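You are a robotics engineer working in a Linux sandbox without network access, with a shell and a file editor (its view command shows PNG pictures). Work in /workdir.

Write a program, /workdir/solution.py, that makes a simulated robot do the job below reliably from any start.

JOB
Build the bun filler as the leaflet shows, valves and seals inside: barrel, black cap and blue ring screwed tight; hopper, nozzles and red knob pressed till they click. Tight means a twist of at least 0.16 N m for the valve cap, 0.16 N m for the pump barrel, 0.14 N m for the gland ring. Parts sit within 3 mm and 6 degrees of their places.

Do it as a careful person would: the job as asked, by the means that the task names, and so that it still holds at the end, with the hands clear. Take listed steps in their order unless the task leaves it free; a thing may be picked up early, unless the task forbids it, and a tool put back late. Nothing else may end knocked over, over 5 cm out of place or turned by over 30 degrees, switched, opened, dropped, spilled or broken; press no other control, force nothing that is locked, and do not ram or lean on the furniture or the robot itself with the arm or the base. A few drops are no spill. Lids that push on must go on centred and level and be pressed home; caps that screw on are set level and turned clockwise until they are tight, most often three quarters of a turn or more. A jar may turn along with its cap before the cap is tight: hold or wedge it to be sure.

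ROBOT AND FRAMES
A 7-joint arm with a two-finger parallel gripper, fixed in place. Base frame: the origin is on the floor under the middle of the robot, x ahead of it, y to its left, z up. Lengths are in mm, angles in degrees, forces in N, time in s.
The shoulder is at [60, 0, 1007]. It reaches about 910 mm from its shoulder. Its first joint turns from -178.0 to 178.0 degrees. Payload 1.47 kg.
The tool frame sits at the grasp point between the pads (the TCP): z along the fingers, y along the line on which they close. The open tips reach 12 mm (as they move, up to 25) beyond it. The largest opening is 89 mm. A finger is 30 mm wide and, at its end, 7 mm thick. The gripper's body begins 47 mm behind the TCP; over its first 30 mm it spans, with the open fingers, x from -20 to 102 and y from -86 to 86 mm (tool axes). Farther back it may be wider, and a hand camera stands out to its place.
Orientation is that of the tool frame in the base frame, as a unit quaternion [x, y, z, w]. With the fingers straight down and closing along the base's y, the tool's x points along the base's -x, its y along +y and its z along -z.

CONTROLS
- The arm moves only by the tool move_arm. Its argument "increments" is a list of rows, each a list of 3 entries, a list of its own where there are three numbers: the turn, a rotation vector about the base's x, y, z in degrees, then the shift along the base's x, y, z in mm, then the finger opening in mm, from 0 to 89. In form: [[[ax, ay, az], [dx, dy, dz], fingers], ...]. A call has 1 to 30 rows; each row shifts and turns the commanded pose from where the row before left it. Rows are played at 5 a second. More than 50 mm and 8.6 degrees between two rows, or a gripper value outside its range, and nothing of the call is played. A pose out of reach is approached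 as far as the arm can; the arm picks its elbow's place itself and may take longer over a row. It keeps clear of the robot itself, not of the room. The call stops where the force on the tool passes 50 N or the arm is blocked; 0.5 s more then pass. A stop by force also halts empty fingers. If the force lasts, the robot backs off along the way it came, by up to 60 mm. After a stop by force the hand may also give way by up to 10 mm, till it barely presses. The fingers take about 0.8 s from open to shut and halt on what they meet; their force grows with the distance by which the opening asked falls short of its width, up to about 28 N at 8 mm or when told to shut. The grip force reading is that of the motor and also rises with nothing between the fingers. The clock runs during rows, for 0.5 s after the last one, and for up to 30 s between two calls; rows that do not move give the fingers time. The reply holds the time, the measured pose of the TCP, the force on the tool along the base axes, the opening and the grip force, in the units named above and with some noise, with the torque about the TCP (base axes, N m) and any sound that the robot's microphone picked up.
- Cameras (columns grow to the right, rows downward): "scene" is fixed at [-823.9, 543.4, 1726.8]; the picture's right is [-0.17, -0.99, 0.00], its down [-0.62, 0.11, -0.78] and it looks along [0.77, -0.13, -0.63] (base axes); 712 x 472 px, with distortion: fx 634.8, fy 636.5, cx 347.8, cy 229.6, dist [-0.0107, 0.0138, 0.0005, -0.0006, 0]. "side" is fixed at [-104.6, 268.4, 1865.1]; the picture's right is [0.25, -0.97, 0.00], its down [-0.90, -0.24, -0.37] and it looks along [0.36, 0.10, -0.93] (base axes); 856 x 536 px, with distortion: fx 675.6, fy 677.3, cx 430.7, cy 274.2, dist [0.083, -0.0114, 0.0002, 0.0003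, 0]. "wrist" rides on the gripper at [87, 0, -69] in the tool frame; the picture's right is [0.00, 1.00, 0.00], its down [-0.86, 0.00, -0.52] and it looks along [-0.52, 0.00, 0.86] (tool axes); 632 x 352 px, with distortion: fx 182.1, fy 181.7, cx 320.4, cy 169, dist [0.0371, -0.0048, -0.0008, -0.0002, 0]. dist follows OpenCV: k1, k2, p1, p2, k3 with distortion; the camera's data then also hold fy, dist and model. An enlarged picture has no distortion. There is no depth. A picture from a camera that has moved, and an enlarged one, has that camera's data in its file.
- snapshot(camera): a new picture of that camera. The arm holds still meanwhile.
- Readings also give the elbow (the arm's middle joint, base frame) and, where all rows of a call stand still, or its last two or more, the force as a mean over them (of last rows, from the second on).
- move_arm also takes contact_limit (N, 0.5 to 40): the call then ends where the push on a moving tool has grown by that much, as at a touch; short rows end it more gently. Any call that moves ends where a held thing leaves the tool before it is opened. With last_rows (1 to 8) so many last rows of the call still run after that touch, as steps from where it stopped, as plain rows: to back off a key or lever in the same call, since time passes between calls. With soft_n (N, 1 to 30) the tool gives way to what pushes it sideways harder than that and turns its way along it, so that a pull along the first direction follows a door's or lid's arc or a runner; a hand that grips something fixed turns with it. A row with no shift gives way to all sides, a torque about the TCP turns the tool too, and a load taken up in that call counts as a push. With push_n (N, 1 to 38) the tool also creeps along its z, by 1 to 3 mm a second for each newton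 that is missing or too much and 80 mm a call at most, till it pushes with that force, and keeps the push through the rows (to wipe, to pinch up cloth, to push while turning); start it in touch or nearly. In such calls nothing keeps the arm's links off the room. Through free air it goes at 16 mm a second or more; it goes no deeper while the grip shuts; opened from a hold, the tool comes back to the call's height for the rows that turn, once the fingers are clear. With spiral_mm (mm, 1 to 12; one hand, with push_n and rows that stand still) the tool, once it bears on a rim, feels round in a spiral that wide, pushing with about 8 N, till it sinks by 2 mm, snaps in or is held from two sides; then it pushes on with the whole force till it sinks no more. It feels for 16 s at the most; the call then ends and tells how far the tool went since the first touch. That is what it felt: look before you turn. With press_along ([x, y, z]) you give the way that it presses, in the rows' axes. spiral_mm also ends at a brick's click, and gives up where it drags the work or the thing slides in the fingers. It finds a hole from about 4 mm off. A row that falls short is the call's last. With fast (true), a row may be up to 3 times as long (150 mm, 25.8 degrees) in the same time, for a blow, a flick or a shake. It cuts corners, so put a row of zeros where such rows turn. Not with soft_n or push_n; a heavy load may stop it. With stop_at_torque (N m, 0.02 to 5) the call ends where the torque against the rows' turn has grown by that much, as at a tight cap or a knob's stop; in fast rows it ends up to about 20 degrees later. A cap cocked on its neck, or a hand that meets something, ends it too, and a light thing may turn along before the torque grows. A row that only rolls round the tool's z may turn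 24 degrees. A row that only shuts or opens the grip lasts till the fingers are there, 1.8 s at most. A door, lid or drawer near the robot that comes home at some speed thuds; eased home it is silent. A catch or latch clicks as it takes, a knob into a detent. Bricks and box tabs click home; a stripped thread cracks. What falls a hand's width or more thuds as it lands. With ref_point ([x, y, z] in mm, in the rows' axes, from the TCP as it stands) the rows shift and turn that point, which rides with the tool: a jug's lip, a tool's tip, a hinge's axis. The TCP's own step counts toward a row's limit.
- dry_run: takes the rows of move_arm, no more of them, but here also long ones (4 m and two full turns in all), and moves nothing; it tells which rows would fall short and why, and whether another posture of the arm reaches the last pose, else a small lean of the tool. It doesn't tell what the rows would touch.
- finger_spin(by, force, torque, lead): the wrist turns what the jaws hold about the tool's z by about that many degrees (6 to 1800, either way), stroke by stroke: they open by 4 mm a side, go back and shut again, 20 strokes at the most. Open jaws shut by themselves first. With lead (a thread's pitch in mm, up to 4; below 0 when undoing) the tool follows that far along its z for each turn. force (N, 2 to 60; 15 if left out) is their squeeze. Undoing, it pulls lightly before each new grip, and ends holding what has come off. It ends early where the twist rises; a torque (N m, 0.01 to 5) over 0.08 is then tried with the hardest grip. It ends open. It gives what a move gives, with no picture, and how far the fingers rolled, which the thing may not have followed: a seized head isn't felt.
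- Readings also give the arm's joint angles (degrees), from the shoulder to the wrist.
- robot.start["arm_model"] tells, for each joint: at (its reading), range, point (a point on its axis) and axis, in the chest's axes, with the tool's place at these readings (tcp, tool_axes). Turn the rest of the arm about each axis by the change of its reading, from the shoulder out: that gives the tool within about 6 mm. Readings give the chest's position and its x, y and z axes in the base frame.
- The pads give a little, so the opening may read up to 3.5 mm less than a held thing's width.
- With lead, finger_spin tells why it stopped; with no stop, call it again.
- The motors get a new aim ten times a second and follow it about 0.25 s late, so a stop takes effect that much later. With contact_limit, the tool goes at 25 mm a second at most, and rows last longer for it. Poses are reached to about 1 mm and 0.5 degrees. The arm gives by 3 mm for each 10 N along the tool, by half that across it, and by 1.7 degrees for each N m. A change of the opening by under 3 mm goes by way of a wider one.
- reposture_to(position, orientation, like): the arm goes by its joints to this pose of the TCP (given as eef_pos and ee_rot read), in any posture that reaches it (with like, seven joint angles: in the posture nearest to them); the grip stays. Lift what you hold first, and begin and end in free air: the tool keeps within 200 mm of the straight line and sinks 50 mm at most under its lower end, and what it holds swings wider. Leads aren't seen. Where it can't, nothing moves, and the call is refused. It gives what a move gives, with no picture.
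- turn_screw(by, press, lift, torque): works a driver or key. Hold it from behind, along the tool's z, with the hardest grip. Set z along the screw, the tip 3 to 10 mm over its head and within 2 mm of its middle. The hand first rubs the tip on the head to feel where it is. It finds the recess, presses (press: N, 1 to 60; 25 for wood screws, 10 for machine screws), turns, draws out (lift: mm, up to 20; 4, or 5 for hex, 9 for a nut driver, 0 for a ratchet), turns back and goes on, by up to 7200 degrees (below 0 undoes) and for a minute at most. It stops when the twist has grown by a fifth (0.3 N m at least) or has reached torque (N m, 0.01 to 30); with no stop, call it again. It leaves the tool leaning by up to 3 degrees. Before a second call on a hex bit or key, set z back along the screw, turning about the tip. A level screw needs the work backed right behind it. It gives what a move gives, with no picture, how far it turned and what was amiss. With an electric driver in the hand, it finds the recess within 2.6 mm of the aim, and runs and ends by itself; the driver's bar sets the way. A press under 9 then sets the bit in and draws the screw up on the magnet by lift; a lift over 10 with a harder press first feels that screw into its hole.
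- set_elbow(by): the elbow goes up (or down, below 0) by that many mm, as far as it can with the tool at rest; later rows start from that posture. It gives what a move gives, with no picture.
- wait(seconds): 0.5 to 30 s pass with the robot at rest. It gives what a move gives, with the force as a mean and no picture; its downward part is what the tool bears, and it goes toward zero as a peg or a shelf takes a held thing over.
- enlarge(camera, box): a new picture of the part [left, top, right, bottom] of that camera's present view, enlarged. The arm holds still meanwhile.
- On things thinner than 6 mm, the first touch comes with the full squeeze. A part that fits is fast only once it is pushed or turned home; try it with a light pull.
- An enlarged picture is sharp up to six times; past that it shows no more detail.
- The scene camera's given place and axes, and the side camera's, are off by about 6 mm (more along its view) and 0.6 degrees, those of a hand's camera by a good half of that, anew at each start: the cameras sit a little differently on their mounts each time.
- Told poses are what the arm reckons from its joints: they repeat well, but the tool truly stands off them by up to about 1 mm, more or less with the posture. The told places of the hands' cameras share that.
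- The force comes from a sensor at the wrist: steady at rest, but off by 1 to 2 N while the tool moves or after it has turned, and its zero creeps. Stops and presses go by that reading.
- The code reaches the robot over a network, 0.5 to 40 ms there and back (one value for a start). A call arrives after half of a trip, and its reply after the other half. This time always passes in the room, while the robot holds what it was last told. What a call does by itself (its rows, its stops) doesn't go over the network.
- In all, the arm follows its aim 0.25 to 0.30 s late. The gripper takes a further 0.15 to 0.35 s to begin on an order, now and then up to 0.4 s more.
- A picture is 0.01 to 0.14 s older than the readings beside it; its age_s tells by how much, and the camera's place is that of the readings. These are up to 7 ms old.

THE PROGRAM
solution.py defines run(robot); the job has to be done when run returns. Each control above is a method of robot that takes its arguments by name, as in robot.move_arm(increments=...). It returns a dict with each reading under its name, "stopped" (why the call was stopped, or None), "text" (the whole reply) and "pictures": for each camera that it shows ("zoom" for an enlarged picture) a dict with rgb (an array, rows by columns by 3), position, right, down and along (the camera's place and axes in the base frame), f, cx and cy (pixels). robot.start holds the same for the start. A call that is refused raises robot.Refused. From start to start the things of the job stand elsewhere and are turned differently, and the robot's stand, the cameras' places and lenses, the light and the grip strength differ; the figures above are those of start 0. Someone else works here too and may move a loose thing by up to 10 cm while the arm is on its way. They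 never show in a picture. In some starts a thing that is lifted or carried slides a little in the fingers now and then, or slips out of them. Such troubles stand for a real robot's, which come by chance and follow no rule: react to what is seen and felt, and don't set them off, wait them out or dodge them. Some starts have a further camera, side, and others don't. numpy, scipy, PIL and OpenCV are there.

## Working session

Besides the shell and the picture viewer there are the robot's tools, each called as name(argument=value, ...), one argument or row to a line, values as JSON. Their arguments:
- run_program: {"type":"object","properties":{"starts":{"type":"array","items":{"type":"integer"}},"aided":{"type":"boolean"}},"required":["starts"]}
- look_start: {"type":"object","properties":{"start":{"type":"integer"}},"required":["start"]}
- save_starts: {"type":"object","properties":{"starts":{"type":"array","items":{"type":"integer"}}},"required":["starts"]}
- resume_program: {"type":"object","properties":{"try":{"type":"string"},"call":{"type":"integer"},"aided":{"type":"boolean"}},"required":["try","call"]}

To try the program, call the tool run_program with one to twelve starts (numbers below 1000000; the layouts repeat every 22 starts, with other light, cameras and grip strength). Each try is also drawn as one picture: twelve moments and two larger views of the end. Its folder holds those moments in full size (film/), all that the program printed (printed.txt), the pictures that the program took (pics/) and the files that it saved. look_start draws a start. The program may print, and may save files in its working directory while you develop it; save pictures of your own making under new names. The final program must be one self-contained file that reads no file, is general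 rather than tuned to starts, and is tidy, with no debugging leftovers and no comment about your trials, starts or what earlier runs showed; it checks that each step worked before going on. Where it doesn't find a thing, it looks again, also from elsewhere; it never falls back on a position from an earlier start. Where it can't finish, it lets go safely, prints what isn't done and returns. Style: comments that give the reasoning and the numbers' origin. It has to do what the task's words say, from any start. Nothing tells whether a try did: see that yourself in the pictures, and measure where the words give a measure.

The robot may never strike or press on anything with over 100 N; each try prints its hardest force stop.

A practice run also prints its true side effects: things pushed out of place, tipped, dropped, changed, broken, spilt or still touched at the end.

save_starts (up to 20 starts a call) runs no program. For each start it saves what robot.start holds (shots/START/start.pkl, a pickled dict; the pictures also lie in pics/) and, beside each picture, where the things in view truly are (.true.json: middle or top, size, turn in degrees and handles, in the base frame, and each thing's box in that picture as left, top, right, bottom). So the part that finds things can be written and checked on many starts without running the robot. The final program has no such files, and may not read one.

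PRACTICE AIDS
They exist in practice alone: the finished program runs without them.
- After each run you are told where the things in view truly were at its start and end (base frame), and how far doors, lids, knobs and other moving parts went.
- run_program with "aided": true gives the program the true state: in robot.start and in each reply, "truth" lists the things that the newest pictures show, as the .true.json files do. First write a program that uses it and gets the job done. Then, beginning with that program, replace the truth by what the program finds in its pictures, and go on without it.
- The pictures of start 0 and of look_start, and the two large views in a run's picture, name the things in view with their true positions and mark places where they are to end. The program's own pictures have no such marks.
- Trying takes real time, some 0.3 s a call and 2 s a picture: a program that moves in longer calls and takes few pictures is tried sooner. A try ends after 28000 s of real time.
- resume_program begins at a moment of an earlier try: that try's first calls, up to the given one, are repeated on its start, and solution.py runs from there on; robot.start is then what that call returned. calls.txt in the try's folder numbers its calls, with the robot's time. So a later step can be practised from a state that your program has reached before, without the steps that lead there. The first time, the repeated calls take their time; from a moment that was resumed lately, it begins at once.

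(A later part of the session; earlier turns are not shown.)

```bash
cd /workdir && ls -la . src dev && wc -l src/*.py
```

```text
.:
total 68
drwxr-xr-x  8 agent agent  4096 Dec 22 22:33 .
drwxr-xr-x 22 root  root   4096 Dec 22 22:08 ..
drwxr-xr-x  2 agent agent  4096 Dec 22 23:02 dev
-rw-r--r--  1 agent agent   853 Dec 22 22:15 lay.py
-rw-r--r--  1 agent agent   942 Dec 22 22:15 mont.py
drwxr-xr-x  2 agent agent  4096 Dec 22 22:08 pics
drwxr-xr-x 31 agent agent  4096 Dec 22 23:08 runs
drwxr-xr-x 22 agent agent  4096 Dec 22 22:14 shots
-rw-r--r--  1 agent agent 22872 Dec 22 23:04 solution.py
drwxr-xr-x  2 agent agent  4096 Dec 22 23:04 src
drwxr-xr-x  3 agent agent  4096 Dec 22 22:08 start0

dev:
total 48
drwxr-xr-x 2 agent agent 4096 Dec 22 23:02 .
drwxr-xr-x 8 agent agent 4096 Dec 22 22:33 ..
-rw-r--r-- 1 agent agent 2352 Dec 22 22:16 basic.py
-rw-r--r-- 1 agent agent 2529 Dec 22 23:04 collect.py
-rw-r--r-- 1 agent agent 1873 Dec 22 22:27 fitbase.py
-rw-r--r-- 1 agent agent 2606 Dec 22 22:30 fitparts.py
-rw-r--r-- 1 agent agent 3124 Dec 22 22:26 geo.py
-rw-r--r-- 1 agent agent  707 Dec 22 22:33 hand.py
-rw-r--r-- 1 agent agent 3219 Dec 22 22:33 rote.py
-rw-r--r-- 1 agent agent  541 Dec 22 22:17 show.py
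-rw-r--r-- 1 agent agent 1720 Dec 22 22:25 tri.py
-rw-r--r-- 1 agent agent  548 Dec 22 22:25 tri2.py

src:
total 44
drwxr-xr-x 2 agent agent 4096 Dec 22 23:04 .
drwxr-xr-x 8 agent agent 4096 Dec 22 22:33 ..
-rw-r--r-- 1 agent agent 7042 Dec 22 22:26 a_head.py
-rw-r--r-- 1 agent agent 5161 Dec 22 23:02 b_shapes.py
-rw-r--r-- 1 agent agent 8140 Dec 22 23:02 c_arm.py
-rw-r--r-- 1 agent agent 9244 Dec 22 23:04 d_vision.py
  183 src/a_head.py
  108 src/b_shapes.py
  179 src/c_arm.py
  186 src/d_vision.py
  656 total
```

```bash
cd /workdir && cat src/a_head.py src/b_shapes.py
```

```text
"""Builds the bun filler."""

import cv2
import numpy as np
from scipy import ndimage
from scipy.spatial import cKDTree
from scipy.spatial.transform import Rotation

# ----------------------------------------------------------------------------------------
# Geometry. Lengths are mm, angles degrees, poses 4 x 4 matrices.
# ----------------------------------------------------------------------------------------

UP = np.array([0.0, 0.0, 1.0])
norm = np.linalg.norm


def unit(v):
    v = np.asarray(v, float)
    return v / np.maximum(norm(v, axis=-1, keepdims=True), 1e-12)


def wrap(angle):
    return (angle + 180.0) % 360.0 - 180.0


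def level(azimuth):
    """The horizontal unit vector of that azimuth."""
    return np.array([np.cos(np.radians(azimuth)), np.sin(np.radians(azimuth)), 0.0])


def azimuth_of(v):
    return float(np.degrees(np.arctan2(v[1], v[0])))


def angle_between(a, b):
    return float(np.degrees(np.arccos(np.clip(unit(a) @ unit(b), -1, 1))))


def turn(vector):
    """Rotation matrix of a rotation vector."""
    return cv2.Rodrigues(np.radians(np.asarray(vector, float)))[0]


def turn_vector(matrix):
    return Rotation.from_matrix(matrix[:3, :3]).as_rotvec(degrees=True)


def swing(a, b):
    """The least rotation that takes direction a to direction b."""
    return turn(unit(np.cross(a, b)) * angle_between(a, b))


def pose(position=(0, 0, 0), rotation=None):
    result = np.eye(4)
    result[:3, 3] = position
    if rotation is not None:
        result[:3, :3] = rotation
    return result


def inverse(frame):
    return pose(-frame[:3, :3].T @ frame[:3, 3], frame[:3, :3].T)


def apply(frame, points):
    return np.asarray(points, float) @ frame[:3, :3].T + frame[:3, 3]


def shifted(frame, shift):
    return pose(frame[:3, 3] + shift, frame[:3, :3])


def turned_about(point, rotation):
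    """The motion that turns things about a point."""
    return pose(point - rotation @ point, rotation)


class Lathe:
    """A solid of revolution about an upright axis, given by its section as (radius, height)."""

    def __init__(self, section, at=(0, 0)):
        self.section = np.array(section, float)
        self.at = np.array([at[0], at[1], 0.0])

    def lines(self, eye, spacing):
        """Points and tangents of its circular edges and of its outline as seen from the eye."""
        eye = eye - self.at
        points, tangents = [], []
        for r, z in self.section[self.section[:, 0] > 0]:
            a = np.linspace(0, 2 * np.pi, max(8, int(2 * np.pi * r / spacing)), endpoint=False)
            points.append(np.stack([r * np.cos(a), r * np.sin(a), np.full(len(a), z)], 1))
            tangents.append(np.stack([-np.sin(a), np.cos(a), 0 * a], 1))
        for (r0, z0), (r1, z1) in zip(self.section, np.roll(self.section, -1, 0)):
            if z1 - z0 < 2:
                continue
            # A cone's outline runs where its tangent plane passes through the eye.
            cosine = (r0 + (r1 - r0) * (eye[2] - z0) / (z1 - z0)) / max(norm(eye[:2]), 1e-6)
            if abs(cosine) >= 1:
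                continue
            count = max(1, int((z1 - z0) / spacing))
            s = (np.arange(count)[:, None] + 0.5) / count
            for side in (-1, 1):
                out = level(azimuth_of(eye) + side * np.degrees(np.arccos(cosine)))
                start, end = r0 * out + z0 * UP, r1 * out + z1 * UP
                points.append(start + s * (end - start))
                tangents.append(np.tile(unit(end - start), (count, 1)))
        return np.vstack(points) + self.at, np.vstack(tangents)

    def hides(self, points, rays):
        """Whether the solid lies across each ray (unit length, from a point toward the eye)."""
        p = (points - self.at)[:, None, :]
        d = rays[:, None, :]
        (r0, z0), (r1, z1) = self.section.T, np.roll(self.section, -1, 0).T
        dr, dz = r1 - r0, np.where(z1 == z0, 1e-3, z1 - z0)
        # Each piece of the section sweeps the cone r dz = r0 dz + dr (z - z0).
        m, n = r0 * dz + dr * (p[..., 2] - z0), dr * d[..., 2]
        a = dz ** 2 * (d[..., :2] ** 2).sum(-1) - n * n + 1e-15
        b = dz ** 2 * (p[..., :2] * d[..., :2]).sum(-1) - m * n
        c = dz ** 2 * (p[..., :2] ** 2).sum(-1) - m * m
        square = b * b - a * c
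        hidden = np.zeros(len(points), bool)
        for sign in (-1, 1):
            t = (-b + sign * np.sqrt(np.maximum(square, 0))) / a
            s = (p[..., 2] + t * d[..., 2] - z0) / dz
            hidden |= ((square > 0) & (t > 0.3) & (s >= 0) & (s <= 1)).any(1)
        return hidden

    def skin(self, spacing):
        """Points all over its surface."""
        points = []
        for a, b in zip(self.section, np.roll(self.section, -1, 0)):
            for r, z in np.linspace(a, b, int(norm(b - a) / spacing) + 1, endpoint=False):
                t = np.linspace(0, 2 * np.pi, int(2 * np.pi * r / spacing) + 1, endpoint=False)
                points.append(np.stack([r * np.cos(t), r * np.sin(t), np.full(len(t), z)], 1))
        return np.vstack(points) + self.at


class Box:
    """A block between two corners; it answers the same questions as a Lathe."""

    def __init__(self, low, high):
        self.low, self.high = np.minimum(low, high) * 1.0, np.maximum(low, high) * 1.0

    def lines(self, eye, spacing):
        points, tangents = [], []
        size = self.high - self.low
        for k in range(3):
            count = max(1, int(size[k] / spacing))
            s = (np.arange(count) + 0.5) / count
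            for i, j in ((0, 0), (0, 1), (1, 0), (1, 1)):
                points.append(self.low + size * np.roll(np.stack([s, 0 * s + i, 0 * s + j], 1), k, 1))
                tangents.append(np.tile(np.eye(3)[k], (count, 1)))
        return np.vstack(points), np.vstack(tangents)

    def hides(self, points, rays):
        rays = np.where(np.abs(rays) < 1e-9, 1e-9, rays)
        a, b = (self.low - points) / rays, (self.high - points) / rays
        return np.maximum(a, b).min(1) - np.maximum(np.minimum(a, b).max(1), 0) > 0.3

    def skin(self, spacing):
        axes = [np.linspace(a, b, int((b - a) / spacing) + 2) for a, b in zip(self.low, self.high)]
        grid = np.stack(np.meshgrid(*axes), -1).reshape(-1, 3)
        return grid[((grid == self.low) | (grid == self.high)).any(1)]

    def distance(self, points):
        """Distance of points from the block, below 0 inside."""
        d = np.maximum(self.low - points, points - self.high)
        return norm(np.maximum(d, 0), axis=1) + np.minimum(d.max(1), 0)


def hidden_by(solids, points, eye):
    rays = unit(eye - points)
    hidden = np.zeros(len(points), bool)
    for solid in solids:
        hidden |= solid.hides(points, rays)
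    return hidden


def visible_lines(solids, eye, spacing):
    """The edges of a shape (a list of solids) that the eye sees, all in the shape's frame."""
    points, tangents = map(np.vstack, zip(*(solid.lines(eye, spacing) for solid in solids)))
    seen = ~hidden_by(solids, points, eye)
    return points[seen], tangents[seen]


# ----------------------------------------------------------------------------------------
# The things. Sizes are measured from enlarged pictures. Each thing's origin is the middle
# of its foot and its z is up when it stands as the leaflet shows it.
# ----------------------------------------------------------------------------------------

TABLE = 740.0  # height of the table top
BOARD = 8.0  # thickness of the two grey boards
SEAL_REST = 7.0  # the seals wait on little rests on a board

# Axes of the base's five ports, in the base's own frame.
INLET, PUMP, OUTLET = (-66, 17), (20, 17), (86, 17)
SPIGOTS = ((34, -37), (90, -37))


class Kind:
    """A sort of thing: how it looks and, for a part, how it is held.

    colour, probe: its colour class, and a point of it that shows that colour from all sides.
    width: the opening that the fingers read on it.
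    span: from which to which height of the part the pads are to bear.
    squeeze: by how much the opening asked falls short of the width (8 mm is the full force).
    lying: tilt of its axis and height of its origin when it lies on its side.
    """

    def __init__(self, name, solids, colour, probe, width=0, span=None, squeeze=10, lying=None):
        self.name, self.solids, self.colour, self.probe = name, solids, colour, np.array(probe)
        self.width, self.span, self.squeeze, self.lying = width, span, squeeze, lying
        self.skin = np.vstack([solid.skin(3 if span else 6) for solid in solids])
        self.bounds = Box(self.skin.min(0), self.skin.max(0))
        self.height = self.bounds.high[2]
        self.middle = self.height / 2 * UP
        self.radius = norm(self.skin - self.middle, axis=1).max()


BASE = Kind("base", [
    Box((-120, -61, 0), (120, 60, 6)),
    Box((-98, -13, 6), (111.8, 46.8, 37.3)),
    Box((18.3, -54.6, 6), (105.7, -13, 29.4)),
    Lathe([(21.8, 37.8), (21.8, 72), (19.6, 72), (18.3, 70.7), (18.3, 56), (8.8, 56),
           (7.9, 55.1), (7.9, 38)], INLET),
    Lathe([(21.6, 37.8), (21.6, 54), (19.6, 54), (18.3, 52.7), (18.3, 38)], PUMP),
    Lathe([(16, 37.8), (16, 52), (12.7, 52), (12.7, 60.6), (11.5, 61.8), (8.8, 61.8),
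           (7.9, 60.9), (7.9, 38)], OUTLET),
    *(Lathe([(0, 30), (4.9, 30), (4.9, 40.8), (3.7, 42), (0, 42)], at) for at in SPIGOTS),
], "pale", (0, 17, 38))
GREY_BOARD = Kind("board", [Box((-128, -133, 0), (128, 133, BOARD))], "grey", (0, 0, BOARD))
# An A3 sheet; it leans back so that its top is 265 mm over the table.
LEAFLET = Kind("leaflet", [Box((-210, 0, 0), (210, 1, 297))], "pale", (0, 0, 60))
LEAFLET_LEAN = 27.0

VALVE = Kind("valve", [Lathe([
    (0, 0), (6.3, 0), (7.3, 1), (7.3, 14), (6, 16), (6, 35), (5, 36), (0, 36)])],
    "blue", (0, 0, 14), width=12, span=(25, 36), lying=(93, 7.3))
CAP = Kind("black cap", [Lathe([
    (13.5, 0), (16.4, 0), (16.4, 27.8), (14.1, 30), (0, 30), (0, 25), (13.5, 25)])],
    "dark", (0, 0, 8), width=33, span=(10, 28), lying=(90, 16.4))
SEAL = Kind("seal", [Lathe([
    (12.1, 0), (16.5, 0), (17.5, 1), (17.5, 5), (16.5, 6), (12.1, 6)])],
    "red", (15, 0, 3), width=35, span=(-0.5, 6), squeeze=3.5)
BARREL = Kind("barrel", [Lathe([
    (15, 0), (17.4, 0), (17.4, 10), (21.3, 10), (21.3, 24.8), (17, 26.4), (17, 90), (15, 90)])],
    "steel", (0, 0, 45), width=34.4, span=(60, 90), lying=(93, 21.8))
PISTON = Kind("piston", [Lathe([
    (0, 0), (14.3, 0), (14.3, 16.2), (5.9, 16.2), (5.9, 115), (4, 115), (4, 124), (3, 125),
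    (0, 125)])],
    "steel", (0, 0, 14), width=12, span=(94, 115), lying=(95, 15.5))
GLAND = Kind("blue ring", [Lathe([
    (17.8, 0), (21.9, 0), (21.9, 14.7), (20.7, 16), (6.6, 16), (6.6, 11), (17.8, 11)])],
    "blue", (13, 0, 12), width=43.2, span=(2.5, 15), lying=(90, 21.9))
KNOB = Kind("red knob", [Lathe([
    (4.8, 0), (15, 0), (15.9, 1), (15.9, 18.8), (13, 23.8), (0, 25), (0, 10), (4.8, 10)])],
    "red", (0, 0, 14), width=31.6, span=(4, 19), lying=(90, 15.9))
HOPPER = Kind("hopper", [Lathe([
    (13.5, 0), (17.6, 0), (17.6, 10), (21.6, 10), (21.6, 15), (17.8, 15), (17.8, 30), (56, 74),
    (56, 110), (53.2, 110), (53.2, 75), (13.5, 30)])],
    "steel", (0, 0, 60), width=7, span=(86, 110), lying=(63, 15.7))
HOPPER_WALL = 54.0  # too wide for the hand, it is pinched by its wall, this far from its axis
LID = Kind("lid", [Lathe([
    (0, 0), (51, 0), (51, 8), (57, 8), (57, 10.5), (8.4, 10.5), (8.4, 19.3), (12.9, 20.3),
    (12.9, 31), (10.9, 33), (0, 33)])],
    "dark", (0, 0, 25), width=25.6, span=(17, 31))
NOZZLE = Kind("nozzle", [Lathe([
    (0, 0), (9.8, 0), (9.8, 15.3), (6.8, 17.5), (3, 74), (0, 74)])],
    "steel", (0, 0, 16), width=10.5, span=(40, 60), lying=(96.5, 11))

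PARTS = {HOPPER: 1, LID: 1, GLAND: 1, KNOB: 1, SEAL: 2, BARREL: 1, PISTON: 1, VALVE: 2, CAP: 1,
         NOZZLE: 2}


class Thing:
    """One thing in the room, and where it was last seen."""

    def __init__(self, kind, frame, score=0.0):
        self.kind, self.frame, self.score = kind, frame, score

    @property
    def foot(self):
        return self.frame[:3, 3]

    @property
    def axis(self):
        return self.frame[:3, 2]

    @property
    def middle(self):
        return apply(self.frame, self.kind.middle)
```

```bash
cd /workdir && cat src/c_arm.py src/d_vision.py
```

```text
# ----------------------------------------------------------------------------------------
# The arm and its hand.
# ----------------------------------------------------------------------------------------

SHOULDER = np.array([60.0, 0.0, 1007.0])
WIDE = 89.0  # the largest opening
OVERHEAD = 1070.0  # with the TCP this high the fingers clear the leaflet, the tallest thing


class Mishap(Exception):
    """A move or a step didn't go as it should."""


def tip_reach(opening):
    """How far the tips stand beyond the TCP: they swing on 55 mm links, from 12 to 25 mm."""
    return np.sqrt(55 ** 2 - (opening / 2 - 9) ** 2) - 30


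def finger_boxes(opening):
    """Pad, pad holder and links of both fingers in the tool frame, measured from pictures."""
    y, z = opening / 2, tip_reach(opening)
    corners = [((-16, y, z - 41), (16, y + 7, z)),
               ((-8, y, z - 52), (8, y + 14, z - 9)),
               ((-14, min(y, 13), -62), (14, y + 18, z - 40)),
               ((-7, y + 10, z - 75), (7, y + 33, z - 42)),
               ((-7, y + 30, z - 95), (7, min(y + 52, 86), z - 55))]
    return [Box(np.multiply(a, (1, side, 1)), np.multiply(b, (1, side, 1)))
            for a, b in corners for side in (1, -1)]


# The gripper's body, which widens toward the wrist, the wrist, the camera and its strut.
BODY_BOXES = [Box((-25, -52, -80), (25, 52, -47)), Box((-32, -52, -120), (32, 52, -80)),
              Box((-39, -52, -185), (39, 52, -120)), Box((-45, -45, -290), (45, 45, -185)),
              Box((73, -13, -101), (105, 13, -64)), Box((30, -6, -135), (80, 6, -88))]


def pointing_down(heading, pitch=0.0):
    """The tool's axes with its camera side toward the heading; a pitch lifts that side."""
    x = level(heading)
    return np.stack([x, np.cross(-UP, x), -UP], 1) @ turn([0, pitch, 0])


def to_polar(frame):
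    """A tool pose as the arm sees it: azimuth, radius, height, heading and lean (two numbers).

    Heading and lean count from the arm's own direction, so the heading is close to the
    wrist's roll. A path that is straight in these numbers never winds the wrist past its end.
    """
    out = frame[:3, 3] - SHOULDER
    azimuth = azimuth_of(out)
    local = turn(-azimuth * UP) @ frame[:3, :3]
    lean = swing(-UP, local[:, 2])
    heading = azimuth_of(lean.T @ local[:, 0])
    return np.array([azimuth, norm(out[:2]), frame[2, 3], heading, *turn_vector(lean)[:2]])


def from_polar(polar):
    azimuth, radius, height, heading, *lean = polar
    position = np.append((SHOULDER + radius * level(azimuth))[:2], height)
    return pose(position, turn(azimuth * UP) @ turn([*lean, 0]) @ pointing_down(heading))


def polar_path(start, goal):
    """Poses along the arm's natural arc from start to goal, about one row apart."""
    a, b = to_polar(start), to_polar(goal)
    d = np.abs(b - a)
    length = norm([np.radians(d[0]) * max(a[1], b[1]), d[1], d[2]])
    angle = norm([b[0] + b[3] - a[0] - a[3], d[4], d[5]])
    return [from_polar(p) for p in np.linspace(a, b, int(max(length / 45, angle / 7.5)) + 2)[1:]]


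class Arm:
    """Moves the tool through poses and keeps the newest readings."""

    def __init__(self, robot):
        self.robot = robot
        self.reading = robot.start
        self.model = {key: np.array(value) for key, value in robot.start["arm_model"].items()}
        self.chest = pose(robot.start["chest position"], np.array(robot.start["chest axes"]).T)
        self.aim = self.tool  # rows add to the commanded pose, not to the measured one
        self.opening = WIDE
        self.sounds = ""

    @property
    def tool(self):
        return pose(self.reading["eef_pos"], Rotation.from_quat(self.reading["ee_rot"]).as_matrix())

    @property
    def width(self):
        return self.reading["gripper_width"]

    @property
    def force(self):
        return np.array(self.reading["contact_force"])

    def forward(self, joints):
        """The tool's pose and each joint's point and axis at these joint angles."""
        motion, points, axes = self.chest, [], []
        for point, axis, angle in zip(self.model["point"], self.model["axis"],
                                      joints - self.model["at"]):
            points.append(apply(motion, point))
            axes.append(motion[:3, :3] @ axis)
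            motion = motion @ turned_about(point, turn(axis * angle))
        tool = motion @ pose(self.model["tcp"], self.model["tool_axes"].T)
        return tool, np.array(points), np.array(axes)

    def posture(self, frame):
        """Joint angles and points that reach a pose with the elbow up (joint 3 at 0), or None."""
        azimuth, _, _, heading, *_ = to_polar(frame)
        joints = np.array([azimuth, 15, 0, 105, 0, 60, -heading])
        free = [0, 1, 3, 4, 5, 6]
        for _ in range(25):
            tool, points, axes = self.forward(joints)
            # One radian of turn counts as 200 mm of shift.
            error = np.append(frame[:3, 3] - tool[:3, 3],
                              200 * np.radians(turn_vector(frame @ inverse(tool))))
            if norm(error) < 0.5:
                break
            slope = np.hstack([np.cross(axes, tool[:3, 3] - points), 200 * axes])[free].T
            step = np.degrees(np.linalg.solve(slope.T @ slope + 25 * np.eye(6), slope.T @ error))
            joints[free] += step * min(1, 25 / np.abs(step).max())
        else:
            return None
        # Keep off a stretched or folded elbow and a straight wrist, where the arm can't follow
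        # a line. The last 10 degrees of roll, past the joint's end, come from a swing of the elbow.
        low, high = (-170, -80, -1, 20, -120, 14, -185), (170, 105, 1, 163, 120, 150, 185)
        return (joints, points) if np.all((joints > low) & (joints < high)) else None

    def rows(self, frames, step=48.0):
        """Rows from the commanded pose through the poses, within the limits of a row."""
        rows, last = [], self.aim
        for frame in frames:
            shift, rotation = frame[:3, 3] - last[:3, 3], turn_vector(frame @ inverse(last))
            count = int(max(norm(shift) / step, norm(rotation) / 8.5)) + 1
            rows += [[(rotation / count).tolist(), (shift / count).tolist(), self.opening]] * count
            last = frame
        return rows

    def note(self, reply):
        self.reading = reply
        self.sounds += str(reply.get("heard", ""))

    def play(self, frames, step=48.0, **options):
        """Moves through the poses. Returns why the arm stopped early, or None."""
        rows = self.rows(frames, step)
        for first in range(0, len(rows), 30):
            self.note(self.robot.move_arm(increments=rows[first:first + 30], **options))
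            short = "out of reach" in self.reading["text"]
            if self.reading["stopped"] or short or "push_n" in options:
                self.aim = self.tool
                return self.reading["stopped"] or ("out of reach" if short else None)
        self.aim = frames[-1]
        return None

    def move(self, frames, step=48.0):
        """Moves through poses where nothing should be in the way."""
        stopped = self.play(frames, step)
        if stopped:
            raise Mishap(f"the arm stopped on its way ({stopped})")

    def can_follow(self, frames):
        """Asks the robot whether the arm gets through the poses from where it is."""
        frames = frames[::-1][::len(frames) // 30 + 1][::-1]
        rows = [[turn_vector(b @ inverse(a)).tolist(), (b[:3, 3] - a[:3, 3]).tolist(), self.opening]
                for a, b in zip([self.aim] + frames, frames)]
        return "would fall short" not in self.robot.dry_run(increments=rows)

    def set_fingers(self, opening):
        self.opening = float(np.clip(opening, 0, WIDE))
        self.move([self.aim, self.aim])

    def raise_elbow(self):
        """The arm drops its elbow when the wrist nears its end; this brings it back up."""
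        posture = self.posture(self.aim)
        sag = posture[1][3, 2] - self.reading["elbow"][2] if posture else 0
        if sag > 30 and abs(posture[0][6]) < 135:
            self.note(self.robot.set_elbow(by=float(sag)))


# ----------------------------------------------------------------------------------------
# Seeing. Things are found, and their poses refined, by matching the edges of their known
# shapes to the edges in enlarged pictures of the hand camera.
# ----------------------------------------------------------------------------------------

# The hand camera in the tool frame (columns: the picture's right, its down, the view).
CAMERA = pose((86.7, 0, -69.2), np.array([[0, 1, 0], [-0.8558, 0, -0.5174], [-0.5174, 0, 0.8558]]).T)
EDGE_STEP = 16.0  # a change of colour this large (of 255) over two pixels is half an edge


def strength(step):
    """How much a change of colour counts as an edge, 0 to 1; glints count no more than rims."""
    return step ** 2 / (step ** 2 + EDGE_STEP ** 2)


def colour_masks(rgb):
    """Loose colour classes. They only rule places out, so they allow for any cast of light."""
    r, g, b = np.moveaxis(rgb + 4, 2, 0)
    bright = np.maximum(np.maximum(r, g), b)
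    blue = (b > 1.25 * g) & (b > 1.45 * r)
    red = (r > 1.85 * g) & (r > 1.7 * b)
    wood = (r > 1.45 * b) & (g > 1.15 * b) & (r > 1.08 * g) & ~red
    plain = ~(blue | red | wood)
    return {"blue": blue, "red": red, "wood": wood, "grey": plain, "steel": ~(blue | red),
            "pale": plain & (bright > 100), "dark": ~(blue | red) & (bright < 100)}


class Picture:
    """An enlarged picture of the hand camera.

    mount is shared by all pictures: by how much the camera sits off its told place (shift,
    turn) and its focal length is off (per cent).
    """

    def __init__(self, data, told, mount, opening):
        self.told, self.mount = told, mount
        self.focal, self.centre = data["f"], np.array([data["cx"], data["cy"]])
        self.rgb = cv2.GaussianBlur(data["rgb"].astype(np.float32), (0, 0), 0.8)
        self.size = np.array(self.rgb.shape[1::-1])
        self.colours = colour_masks(self.rgb)
        self.tool = told @ inverse(CAMERA)
        self.hand = finger_boxes(opening)[:6] + BODY_BOXES[:1]
        self.load = None  # the part that the hand held meanwhile

    def camera(self, mount=None):
        mount = self.mount if mount is None else mount
        return self.told @ pose(mount[:3], turn(mount[3:6]))

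    def project(self, points, mount=None):
        """Pixels and depths of points."""
        mount = self.mount if mount is None else mount
        q = apply(inverse(self.camera(mount)), points)
        depth = np.maximum(q[..., 2], 1e-3)
        return q[..., :2] / depth[..., None] * self.focal * (1 + mount[6] / 100) + self.centre, depth

    def inside(self, pixels, border=0):
        return ((pixels >= border) & (pixels <= self.size - 1 - border)).all(-1)

    def sees(self, points, others=(), border=0):
        """Which points are in the picture and hidden by neither the hand nor the other things."""
        seen = self.inside(self.project(points)[0], border)
        eye = self.camera()[:3, 3]
        screens = [(self.hand, self.tool, np.ones(len(points), bool))]
        for thing in list(others) + ([self.load] if self.load else []):
            near = norm(np.cross(unit(points - eye), thing.middle - eye), axis=1) < thing.kind.radius
            screens.append((thing.kind.solids, thing.frame, near))
        for solids, frame, near in screens:
            near = near & seen
            if near.any():
                back = inverse(frame)
                seen[near] = ~hidden_by(solids, apply(back, points[near]), apply(back, eye))
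        return seen

    def shows(self, colour, points):
        pixels = np.clip(self.project(points)[0], 0, self.size - 1).round().astype(int)
        return self.colours[colour][pixels[:, 1], pixels[:, 0]]

    def outline(self, thing, gap):
        """A thing's visible edges, about gap pixels apart: own points, pixels and directions."""
        eye = self.camera()[:3, 3]
        spacing = max(gap * norm(thing.middle - eye) / self.focal, thing.kind.radius / 60)
        points, tangents = visible_lines(thing.kind.solids, apply(inverse(thing.frame), eye), spacing)
        pixels = self.project(apply(thing.frame, points))[0]
        ahead = self.project(apply(thing.frame, points + 0.1 * tangents))[0]
        return points, pixels, unit(ahead - pixels)


class EdgeMatch:
    """The picture's edges that lie within some pixels (reach) across a thing's expected edges."""

    def __init__(self, picture, thing, others, reach):
        self.picture = picture
        points, pixels, along = picture.outline(thing, 5)
        seen = picture.sees(apply(thing.frame, points), others, 3)
        self.share = seen.mean() if len(seen) else 0.0
        self.points, self.pixels, along = points[seen], pixels[seen], along[seen]
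        self.across = along[:, ::-1] * [1, -1]
        if not seen.any():
            return
        offsets = np.arange(-reach - 2.0, reach + 3)
        grid = self.pixels[:, None] + offsets[:, None] * self.across[:, None]
        colours = sum(cv2.remap(picture.rgb, (grid + k * along[:, None]).astype(np.float32), None,
                                cv2.INTER_LINEAR, borderMode=cv2.BORDER_REPLICATE)
                      for k in (-1.5, 0, 1.5)) / 3
        steps = norm(colours[:, 2:] - colours[:, :-2], axis=2)
        before, here, after = steps[:, :-2], steps[:, 1:-1], steps[:, 2:]
        peak = (here > before) & (here >= after)
        # A parabola through three samples puts each peak between the pixels.
        bend = np.minimum(before - 2 * here + after, -1e-6)
        self.places = offsets[2:-2] + np.where(peak, 0.5 * (before - after) / bend, 0)
        self.strengths = np.where(peak, strength(here), 0)

    def travel(self, frame, mount=None):
        """How far each expected edge has moved across itself with the thing at this pose."""
        pixels = self.picture.project(apply(frame, self.points), mount)[0]
        return ((pixels - self.pixels) * self.across).sum(1)

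    def pair(self, travel, blur):
        """For each expected edge: the way to the best edge near it, and how good that one is."""
        ways = self.places - np.reshape(travel, (-1, 1))
        worth = self.strengths * np.exp(-0.5 * (ways / blur) ** 2)
        best = np.arange(len(ways)), worth.argmax(1)
        return ways[best], worth[best]


def match_edges(thing, pictures, others, reach):
    others = [other for other in others if other is not thing]
    matches = []
    for picture in pictures:
        pixel, depth = picture.project(thing.middle)
        if depth > 20 and picture.inside(pixel, -thing.kind.radius * picture.focal / depth):
            matches.append(EdgeMatch(picture, thing, others, reach))
    return [match for match in matches if len(match.points) >= 12]


def edge_score(thing, pictures, others=()):
    """Which share of a thing's edges the pictures show, less what they would match by chance."""
    total = weight = 0.0
    for match in match_edges(thing, pictures, others, 4):
        total += match.share * match.pair(0, 1.2)[1].mean()
        weight += match.share
    return total / (weight + 0.05)


def fit(thing, pictures, slack, others=(), blurs=(4, 2, 1.2), mount_slack=None):
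    """Moves a thing until its edges lie on those in the pictures, and returns it as a new Thing.

    slack has one row for each way in which the thing is free: a shift and a turn about its
    middle (six numbers), of the size by which it is likely to be off. blurs: how many pixels
    away edges pull, from round to round. With mount_slack the camera's mount is fitted too.
    """
    others = [other for other in others if other is not thing]
    slack = np.array(slack, float)
    mount, first_mount = pictures[0].mount, pictures[0].mount.copy()
    x = np.zeros(len(slack) + (0 if mount_slack is None else len(mount)))

    def state(x):
        motion = x[:len(slack)] @ slack
        frame = shifted(turned_about(thing.middle, turn(motion[3:])) @ thing.frame, motion[:3])
        return frame, first_mount + (0 if mount_slack is None else x[len(slack):] * mount_slack)

    for blur in blurs:
        matches = match_edges(Thing(thing.kind, state(x)[0]), pictures, others, int(2.5 * blur) + 2)
        for _ in range(5):
            states = [state(x)] + [state(x + 1e-3 * e) for e in np.eye(len(x))]
            normal, right = np.eye(len(x)), -x
            for match in matches:
                travel, *nudged = (match.travel(*s) for s in states)
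                slope = (np.array(nudged) - travel) / 1e-3
                ways, worth = match.pair(travel, blur)
                # Neighbouring samples err alike, so about ten of them make one measurement.
                weighted = slope * worth / (10 * blur ** 2)
                normal, right = normal + weighted @ slope.T, right + weighted @ ways
            x = x + np.linalg.solve(normal, right)
        mount[:] = state(x)[1]
    result = Thing(thing.kind, state(x)[0])
    result.score = edge_score(result, pictures, others)
    return result


def freedom(shift=(0, 0, 0), rotation=(0, 0, 0), axes=np.eye(3)):
    """The slack for fit: likely errors along and about three axes (columns); 0 holds it fixed."""
    rows = np.kron(np.eye(2), axes.T) * np.append(shift, rotation)[:, None]
    return rows[rows.any(1)]
```

```bash
cd /workdir && cat dev/collect.py dev/show.py mont.py lay.py dev/rote.py && ls runs && ls runs/009_start44
```

```text
import pickle,time
CAM=pose([86.7,0,-69.2],np.array([[0,1,0],[-.8558,0,-.5174],[-.5174,0,.8558]]).T)
def run(robot):
    arm=Arm(robot); shots=[]; TT={}
    def keep(r):
        for t in r.get('truth',[]): TT[(t['name'],tuple(t['centre']))]=dict(t,at=len(shots))
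    def snap(cam,box,tag):
        r=robot.enlarge(camera=cam,box=[float(b) for b in box]); z=dict(r['pictures']['zoom']); z.update(tag=tag,cam=cam,tool=arm.tool,w=arm.width,q=arm.reading['joint angles'],truth=r['truth']); shots.append(z); keep(r)
    def zoom(cam,P,rad,tag):
        c=robot.start['pictures'][cam]; F=arm.tool@CAM if cam=='wrist' else pose(c['position'],np.c_[c['right'],c['down'],c['along']])
        q=apply(inverse(F),P); u=c['f']*q[0]/q[2]+c['cx']; v=c['f']*q[1]/q[2]+c['cy']; hh,ww=c['rgb'].shape[:2]
        h=min(max(c['f']*rad/q[2],hh/12),hh/2); w=h*ww/hh; u=np.clip(u,w,ww-w); v=np.clip(v,h,hh-h); snap(cam,[u-w,v-h,u+w,v+h],tag)
    def go(F):
        ok=arm.posture(F); s=arm.play(polar_path(arm.aim,F)); e=arm.reading['elbow'][2]; arm.raise_elbow()
        if s or not ok or e!=arm.reading['elbow'][2]: print(to_polar(F).round(),s,ok and ok[0].round(),arm.reading['joint angles'],e,arm.reading['elbow'][2],file=log)
    log=open('log.txt','w'); keep(robot.start); print(robot.start['joint angles'],file=log)
    c=np.array([t for t in robot.start['truth'] if 'base' in t['name']][0]['centre']); az=azimuth_of(c-SHOULDER)
    arm.move([shifted(arm.aim,(OVERHEAD-arm.aim[2,3])*UP)])
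    for k,(r,pitch,n) in enumerate(((460,-12,5),(560,8,8),(620,30,8))):
        for a in np.linspace(-1,1,n)[::1-2*(k%2)]*(50,63,56)[k]:
            go(from_polar([az+a,r,OVERHEAD,0,0,-pitch])); snap('wrist',[170,20,470,187],'survey')
    for cam in robot.start['pictures']:
        if cam!='wrist':
            hh,ww=robot.start['pictures'][cam]['rgb'].shape[:2]; snap(cam,[0,0,ww,hh],'wide'); zoom(cam,c,130,'base')
            if cam=='scene':
                for s in (-400,0,400): zoom(cam,c+s*level(az+90),240,'survey')
    go(from_polar([az,560,OVERHEAD,0,0,-20])); snap('wrist',[0,0,632,352],'wide')
    for dh,pt,d in ((-120,0,300),(-60,20,300),(0,0,280),(60,-10,320),(120,15,290)):
        R=pointing_down(az+dh,pt); go(pose(c-R@apply(CAM,[0,-20,d]),R)); zoom('wrist',c,105,'base')
    print(robot.dry_run(increments=[[[0,0,0],[0,0,10],89]])['text'],arm.reading['time_s'],arm.reading['joint angles'],file=log)
    pickle.dump(shots,open('shots.pkl','wb')); pickle.dump((dict(robot.start),list(TT.values())),open('start.pkl','wb')); log.close()
import sys,pickle,glob; sys.path.insert(0,'/workdir')
from mont import *
run=sorted(glob.glob(f'/workdir/runs/{sys.argv[1]}*'))[-1]
S=pickle.load(open(run+'/shots.pkl','rb'))
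idx=eval(sys.argv[2]) if len(sys.argv)>2 else range(len(S)); idx=list(idx)
cols=int(sys.argv[3]) if len(sys.argv)>3 else 3
sq=len(sys.argv)>4
def cut(im):
    h,w=im.shape[:2]; return im[:,(w-h)//2:(w+h)//2] if sq else im
save('/tmp/m.jpg',mont([cut(S[i]['rgb']) for i in idx],cols,*((int(sys.argv[4]),)*2 if sq else (500,290)),[f"{i} {S[i]['tag']}" for i in idx]))
import pickle,numpy as np,cv2,sys
def mont(ims,cols,w,h,labels=None):
    rows=(len(ims)+cols-1)//cols
    M=np.zeros((rows*h,cols*w,3),np.uint8)
    for i,im in enumerate(ims):
        s=min(w/im.shape[1],h/im.shape[0])
        r=cv2.resize(im,None,fx=s,fy=s,interpolation=cv2.INTER_AREA if s<1 else cv2.INTER_CUBIC)[:h,:w].copy()
        if labels: cv2.putText(r,str(labels[i]),(3,14),0,0.5,(255,255,0),1)
        M[i//cols*h:i//cols*h+r.shape[0],i%cols*w:i%cols*w+r.shape[1]]=r
    return M
def save(p,im): cv2.imwrite(p,im[...,::-1])
if __name__=='__main__':
    D=[pickle.load(open(f'shots/{s}/start.pkl','rb')) for s in range(20)]
    for c in ['side','scene']:
        save(f'/tmp/{c}.jpg',mont([d['pictures'][c]['rgb'] for d in D],4,480,310,list(range(20))))
    for s,d in enumerate(D):
        print(s,[(c,p['rgb'].shape[:2],round(p['f']),np.round(p['position']).tolist()) for c,p in d['pictures'].items()], d['chest position'][2])
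import pickle,json,glob,numpy as np,sys
def truth(s):
    T={}
    for f in sorted(glob.glob(f'shots/{s}/pics/*.true.json')):
        for t in json.load(open(f))['things']:
            T[(t['name'],tuple(t['centre']))]=t
    return list(T.values())
if __name__=='__main__':
    import collections
    A=collections.defaultdict(list)
    for s in range(20):
        for t in truth(s): A[t['name']].append((s,t))
    for n,L in A.items():
        print(n,len(L),set(tuple(t['size']) for s,t in L))
        r=[np.hypot(t['centre'][0]-60,t['centre'][1]) for s,t in L]; a=[np.degrees(np.arctan2(t['centre'][1],t['centre'][0]-60)) for s,t in L]
        print('   r %.0f..%.0f  az %.0f..%.0f'%(min(r),max(r),min(a),max(a)), collections.Counter(t['foot_top_z'][0] for s,t in L if t['tilt']<2), [(s,t['centre'],t['tilt'],t['yaw']) for s,t in L if t['tilt']>=1])
BIAS=np.array([.77,-.12,.46])
def tip(w): return 12+np.sqrt(55**2-(w/2-9)**2)-42.04
def port(x,y,z):
    a=np.radians(47.9); return np.array([311.86+x*np.cos(a)-y*np.sin(a),416.78+x*np.sin(a)+y*np.cos(a),740.2+z])-BIAS
def run(robot):
    h=H(robot); Z=np.array([0,0,1.]); O=[0,0,0]
    def st(tag,name=None):
        r=h.last; ex=[l for l in r['text'].split('\n') if l.split(':')[0] not in ('time_s','eef_pos','ee_rot','contact_force','ft_torque','gripper_width','gripper_force','joint angles','elbow','chest position','chest axes','mean force',"joints allow a turn about the tool's z of")]
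        t=sorted([t for t in r['truth'] if name and name in t['name']],key=lambda t:np.linalg.norm(t['centre']-h.p))[:1]
        print(tag,r['eef_pos'],r['contact_force'],r['ft_torque'][2],r['gripper_width'],r['gripper_force'],[e[:(30 if e.startswith('stopped in') else 200)] for e in ex],[(t['centre'][:2],t['foot_top_z'][0],t['tilt'],t['yaw']) for t in t])
    def up(z=1000): h.go([h.p[0],h.p[1],z])
    def pick(name,c,e,d,head,off=0,sq=None):
        R=down(head); p=np.array(c)-BIAS+[0,0,e+tip(d)+.2]+off*R[:,1]; up(); h.go([p[0],p[1],1000],R,d+14); h.go(p+15*Z,R); h.go(p,R,step=5); h.grip(0 if sq is None else d-sq); st('== pick '+name,name); h.go(p+30*Z,R,step=10); up(); st(' lifted',name); h.zoom(h.p+h.R[:,2]*30,55,tag=name)
        return e+tip(d)
    def put(name,p,head,above,lim=4):
        R=down(head); h.go([p[0],p[1],1000],R); h.go(p+(above+15)*Z,R); h.go(p+above*Z,R,step=5); st(' above %s'%p.round(1)); h.zoom(h.p+h.R[:,2]*45,50,tag=name)
        h.go(p,R,step=2,contact_limit=lim); st(' down',name)
    def rel(name,d): h.grip(d+8); st(' open',name); h.go(h.p+40*Z,step=10); up(); st(' left',name); h.zoom(port(0,0,80),110,'side',tag=name)
    def press(name,n,k=2):
        for i in range(n): h.rows([(O,[0,0,-k/2],h.w)]*2); st('  press',name)
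    def spin(name):
        for i in range(3):
            h.last=robot.finger_spin(by=720,force=25,torque=.22,lead=2); st(' spin %s'%h.last['time_s'],name)
            if 'twist' in h.last['text'] or 'tight' in h.last['text']: break
    k=pick('poppet',(505.44,53.15,740),25,12,10); put('poppet',port(-66.7,17,48+k),50,11); rel('poppet',12)
    k=pick('poppet',(725.54,271.47,748),25,12,20); put('poppet',port(85.7,17,38+k),50,27); rel('poppet',12)
    k=pick('cap',(548.3,197.3,748),12,33,83); put('cap',port(85.7,17,50+k),50,27); spin('cap'); rel('cap',33)
    k=pick('seal',(103.7,530.8,755),2.5,35,41); put('seal',port(-66.7,17,70+k),50,8); rel('seal',35)
    k=pick('seal',(51.5,591.5,755),2.5,35,131); put('seal',port(19.5,17,52+k),48,6); rel('seal',35)
    k=pick('barrel',(667.9,114,748),60,34,10); put('barrel',port(19.5,17,42+k),50,16); spin('barrel'); rel('barrel',34)
    k=pick('piston',(665.5,273,748),94,12,10); put('piston',port(19.5,17,42+k),50,100); rel('piston',12)
    k=pick('gland',(574.3,-6,740),2,44,0); put('gland',port(19.5,17,121+k),50,60); spin('gland'); rel('gland',44)
    k=pick('knob',(520.5,397.2,740),4,32,30); put('knob',port(19.5,17,155+k),50,25); press('knob',6); rel('knob',32)
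    k=pick('nozzle',(423.9,359.8,740),36,10,30); put('nozzle',port(33.6,-36.8,28+k),-42,18); press('nozzle',6); rel('nozzle',14)
    h.dump()
002_start0
003_start2
004_start2
005_start2
006_start2
007_start2
008_start22
008_start28
008_start34
009_start44
009_start45
009_start46
009_start47
009_start48
009_start49
009_start50
009_start51
009_start52
009_start53
010_start54
010_start55
010_start56
010_start57
010_start58
010_start59
010_start60
010_start61
010_start62
010_start63
calls.txt
film
film.png
log.txt
pics
printed.txt
shots.pkl
solution.py
start.pkl
```

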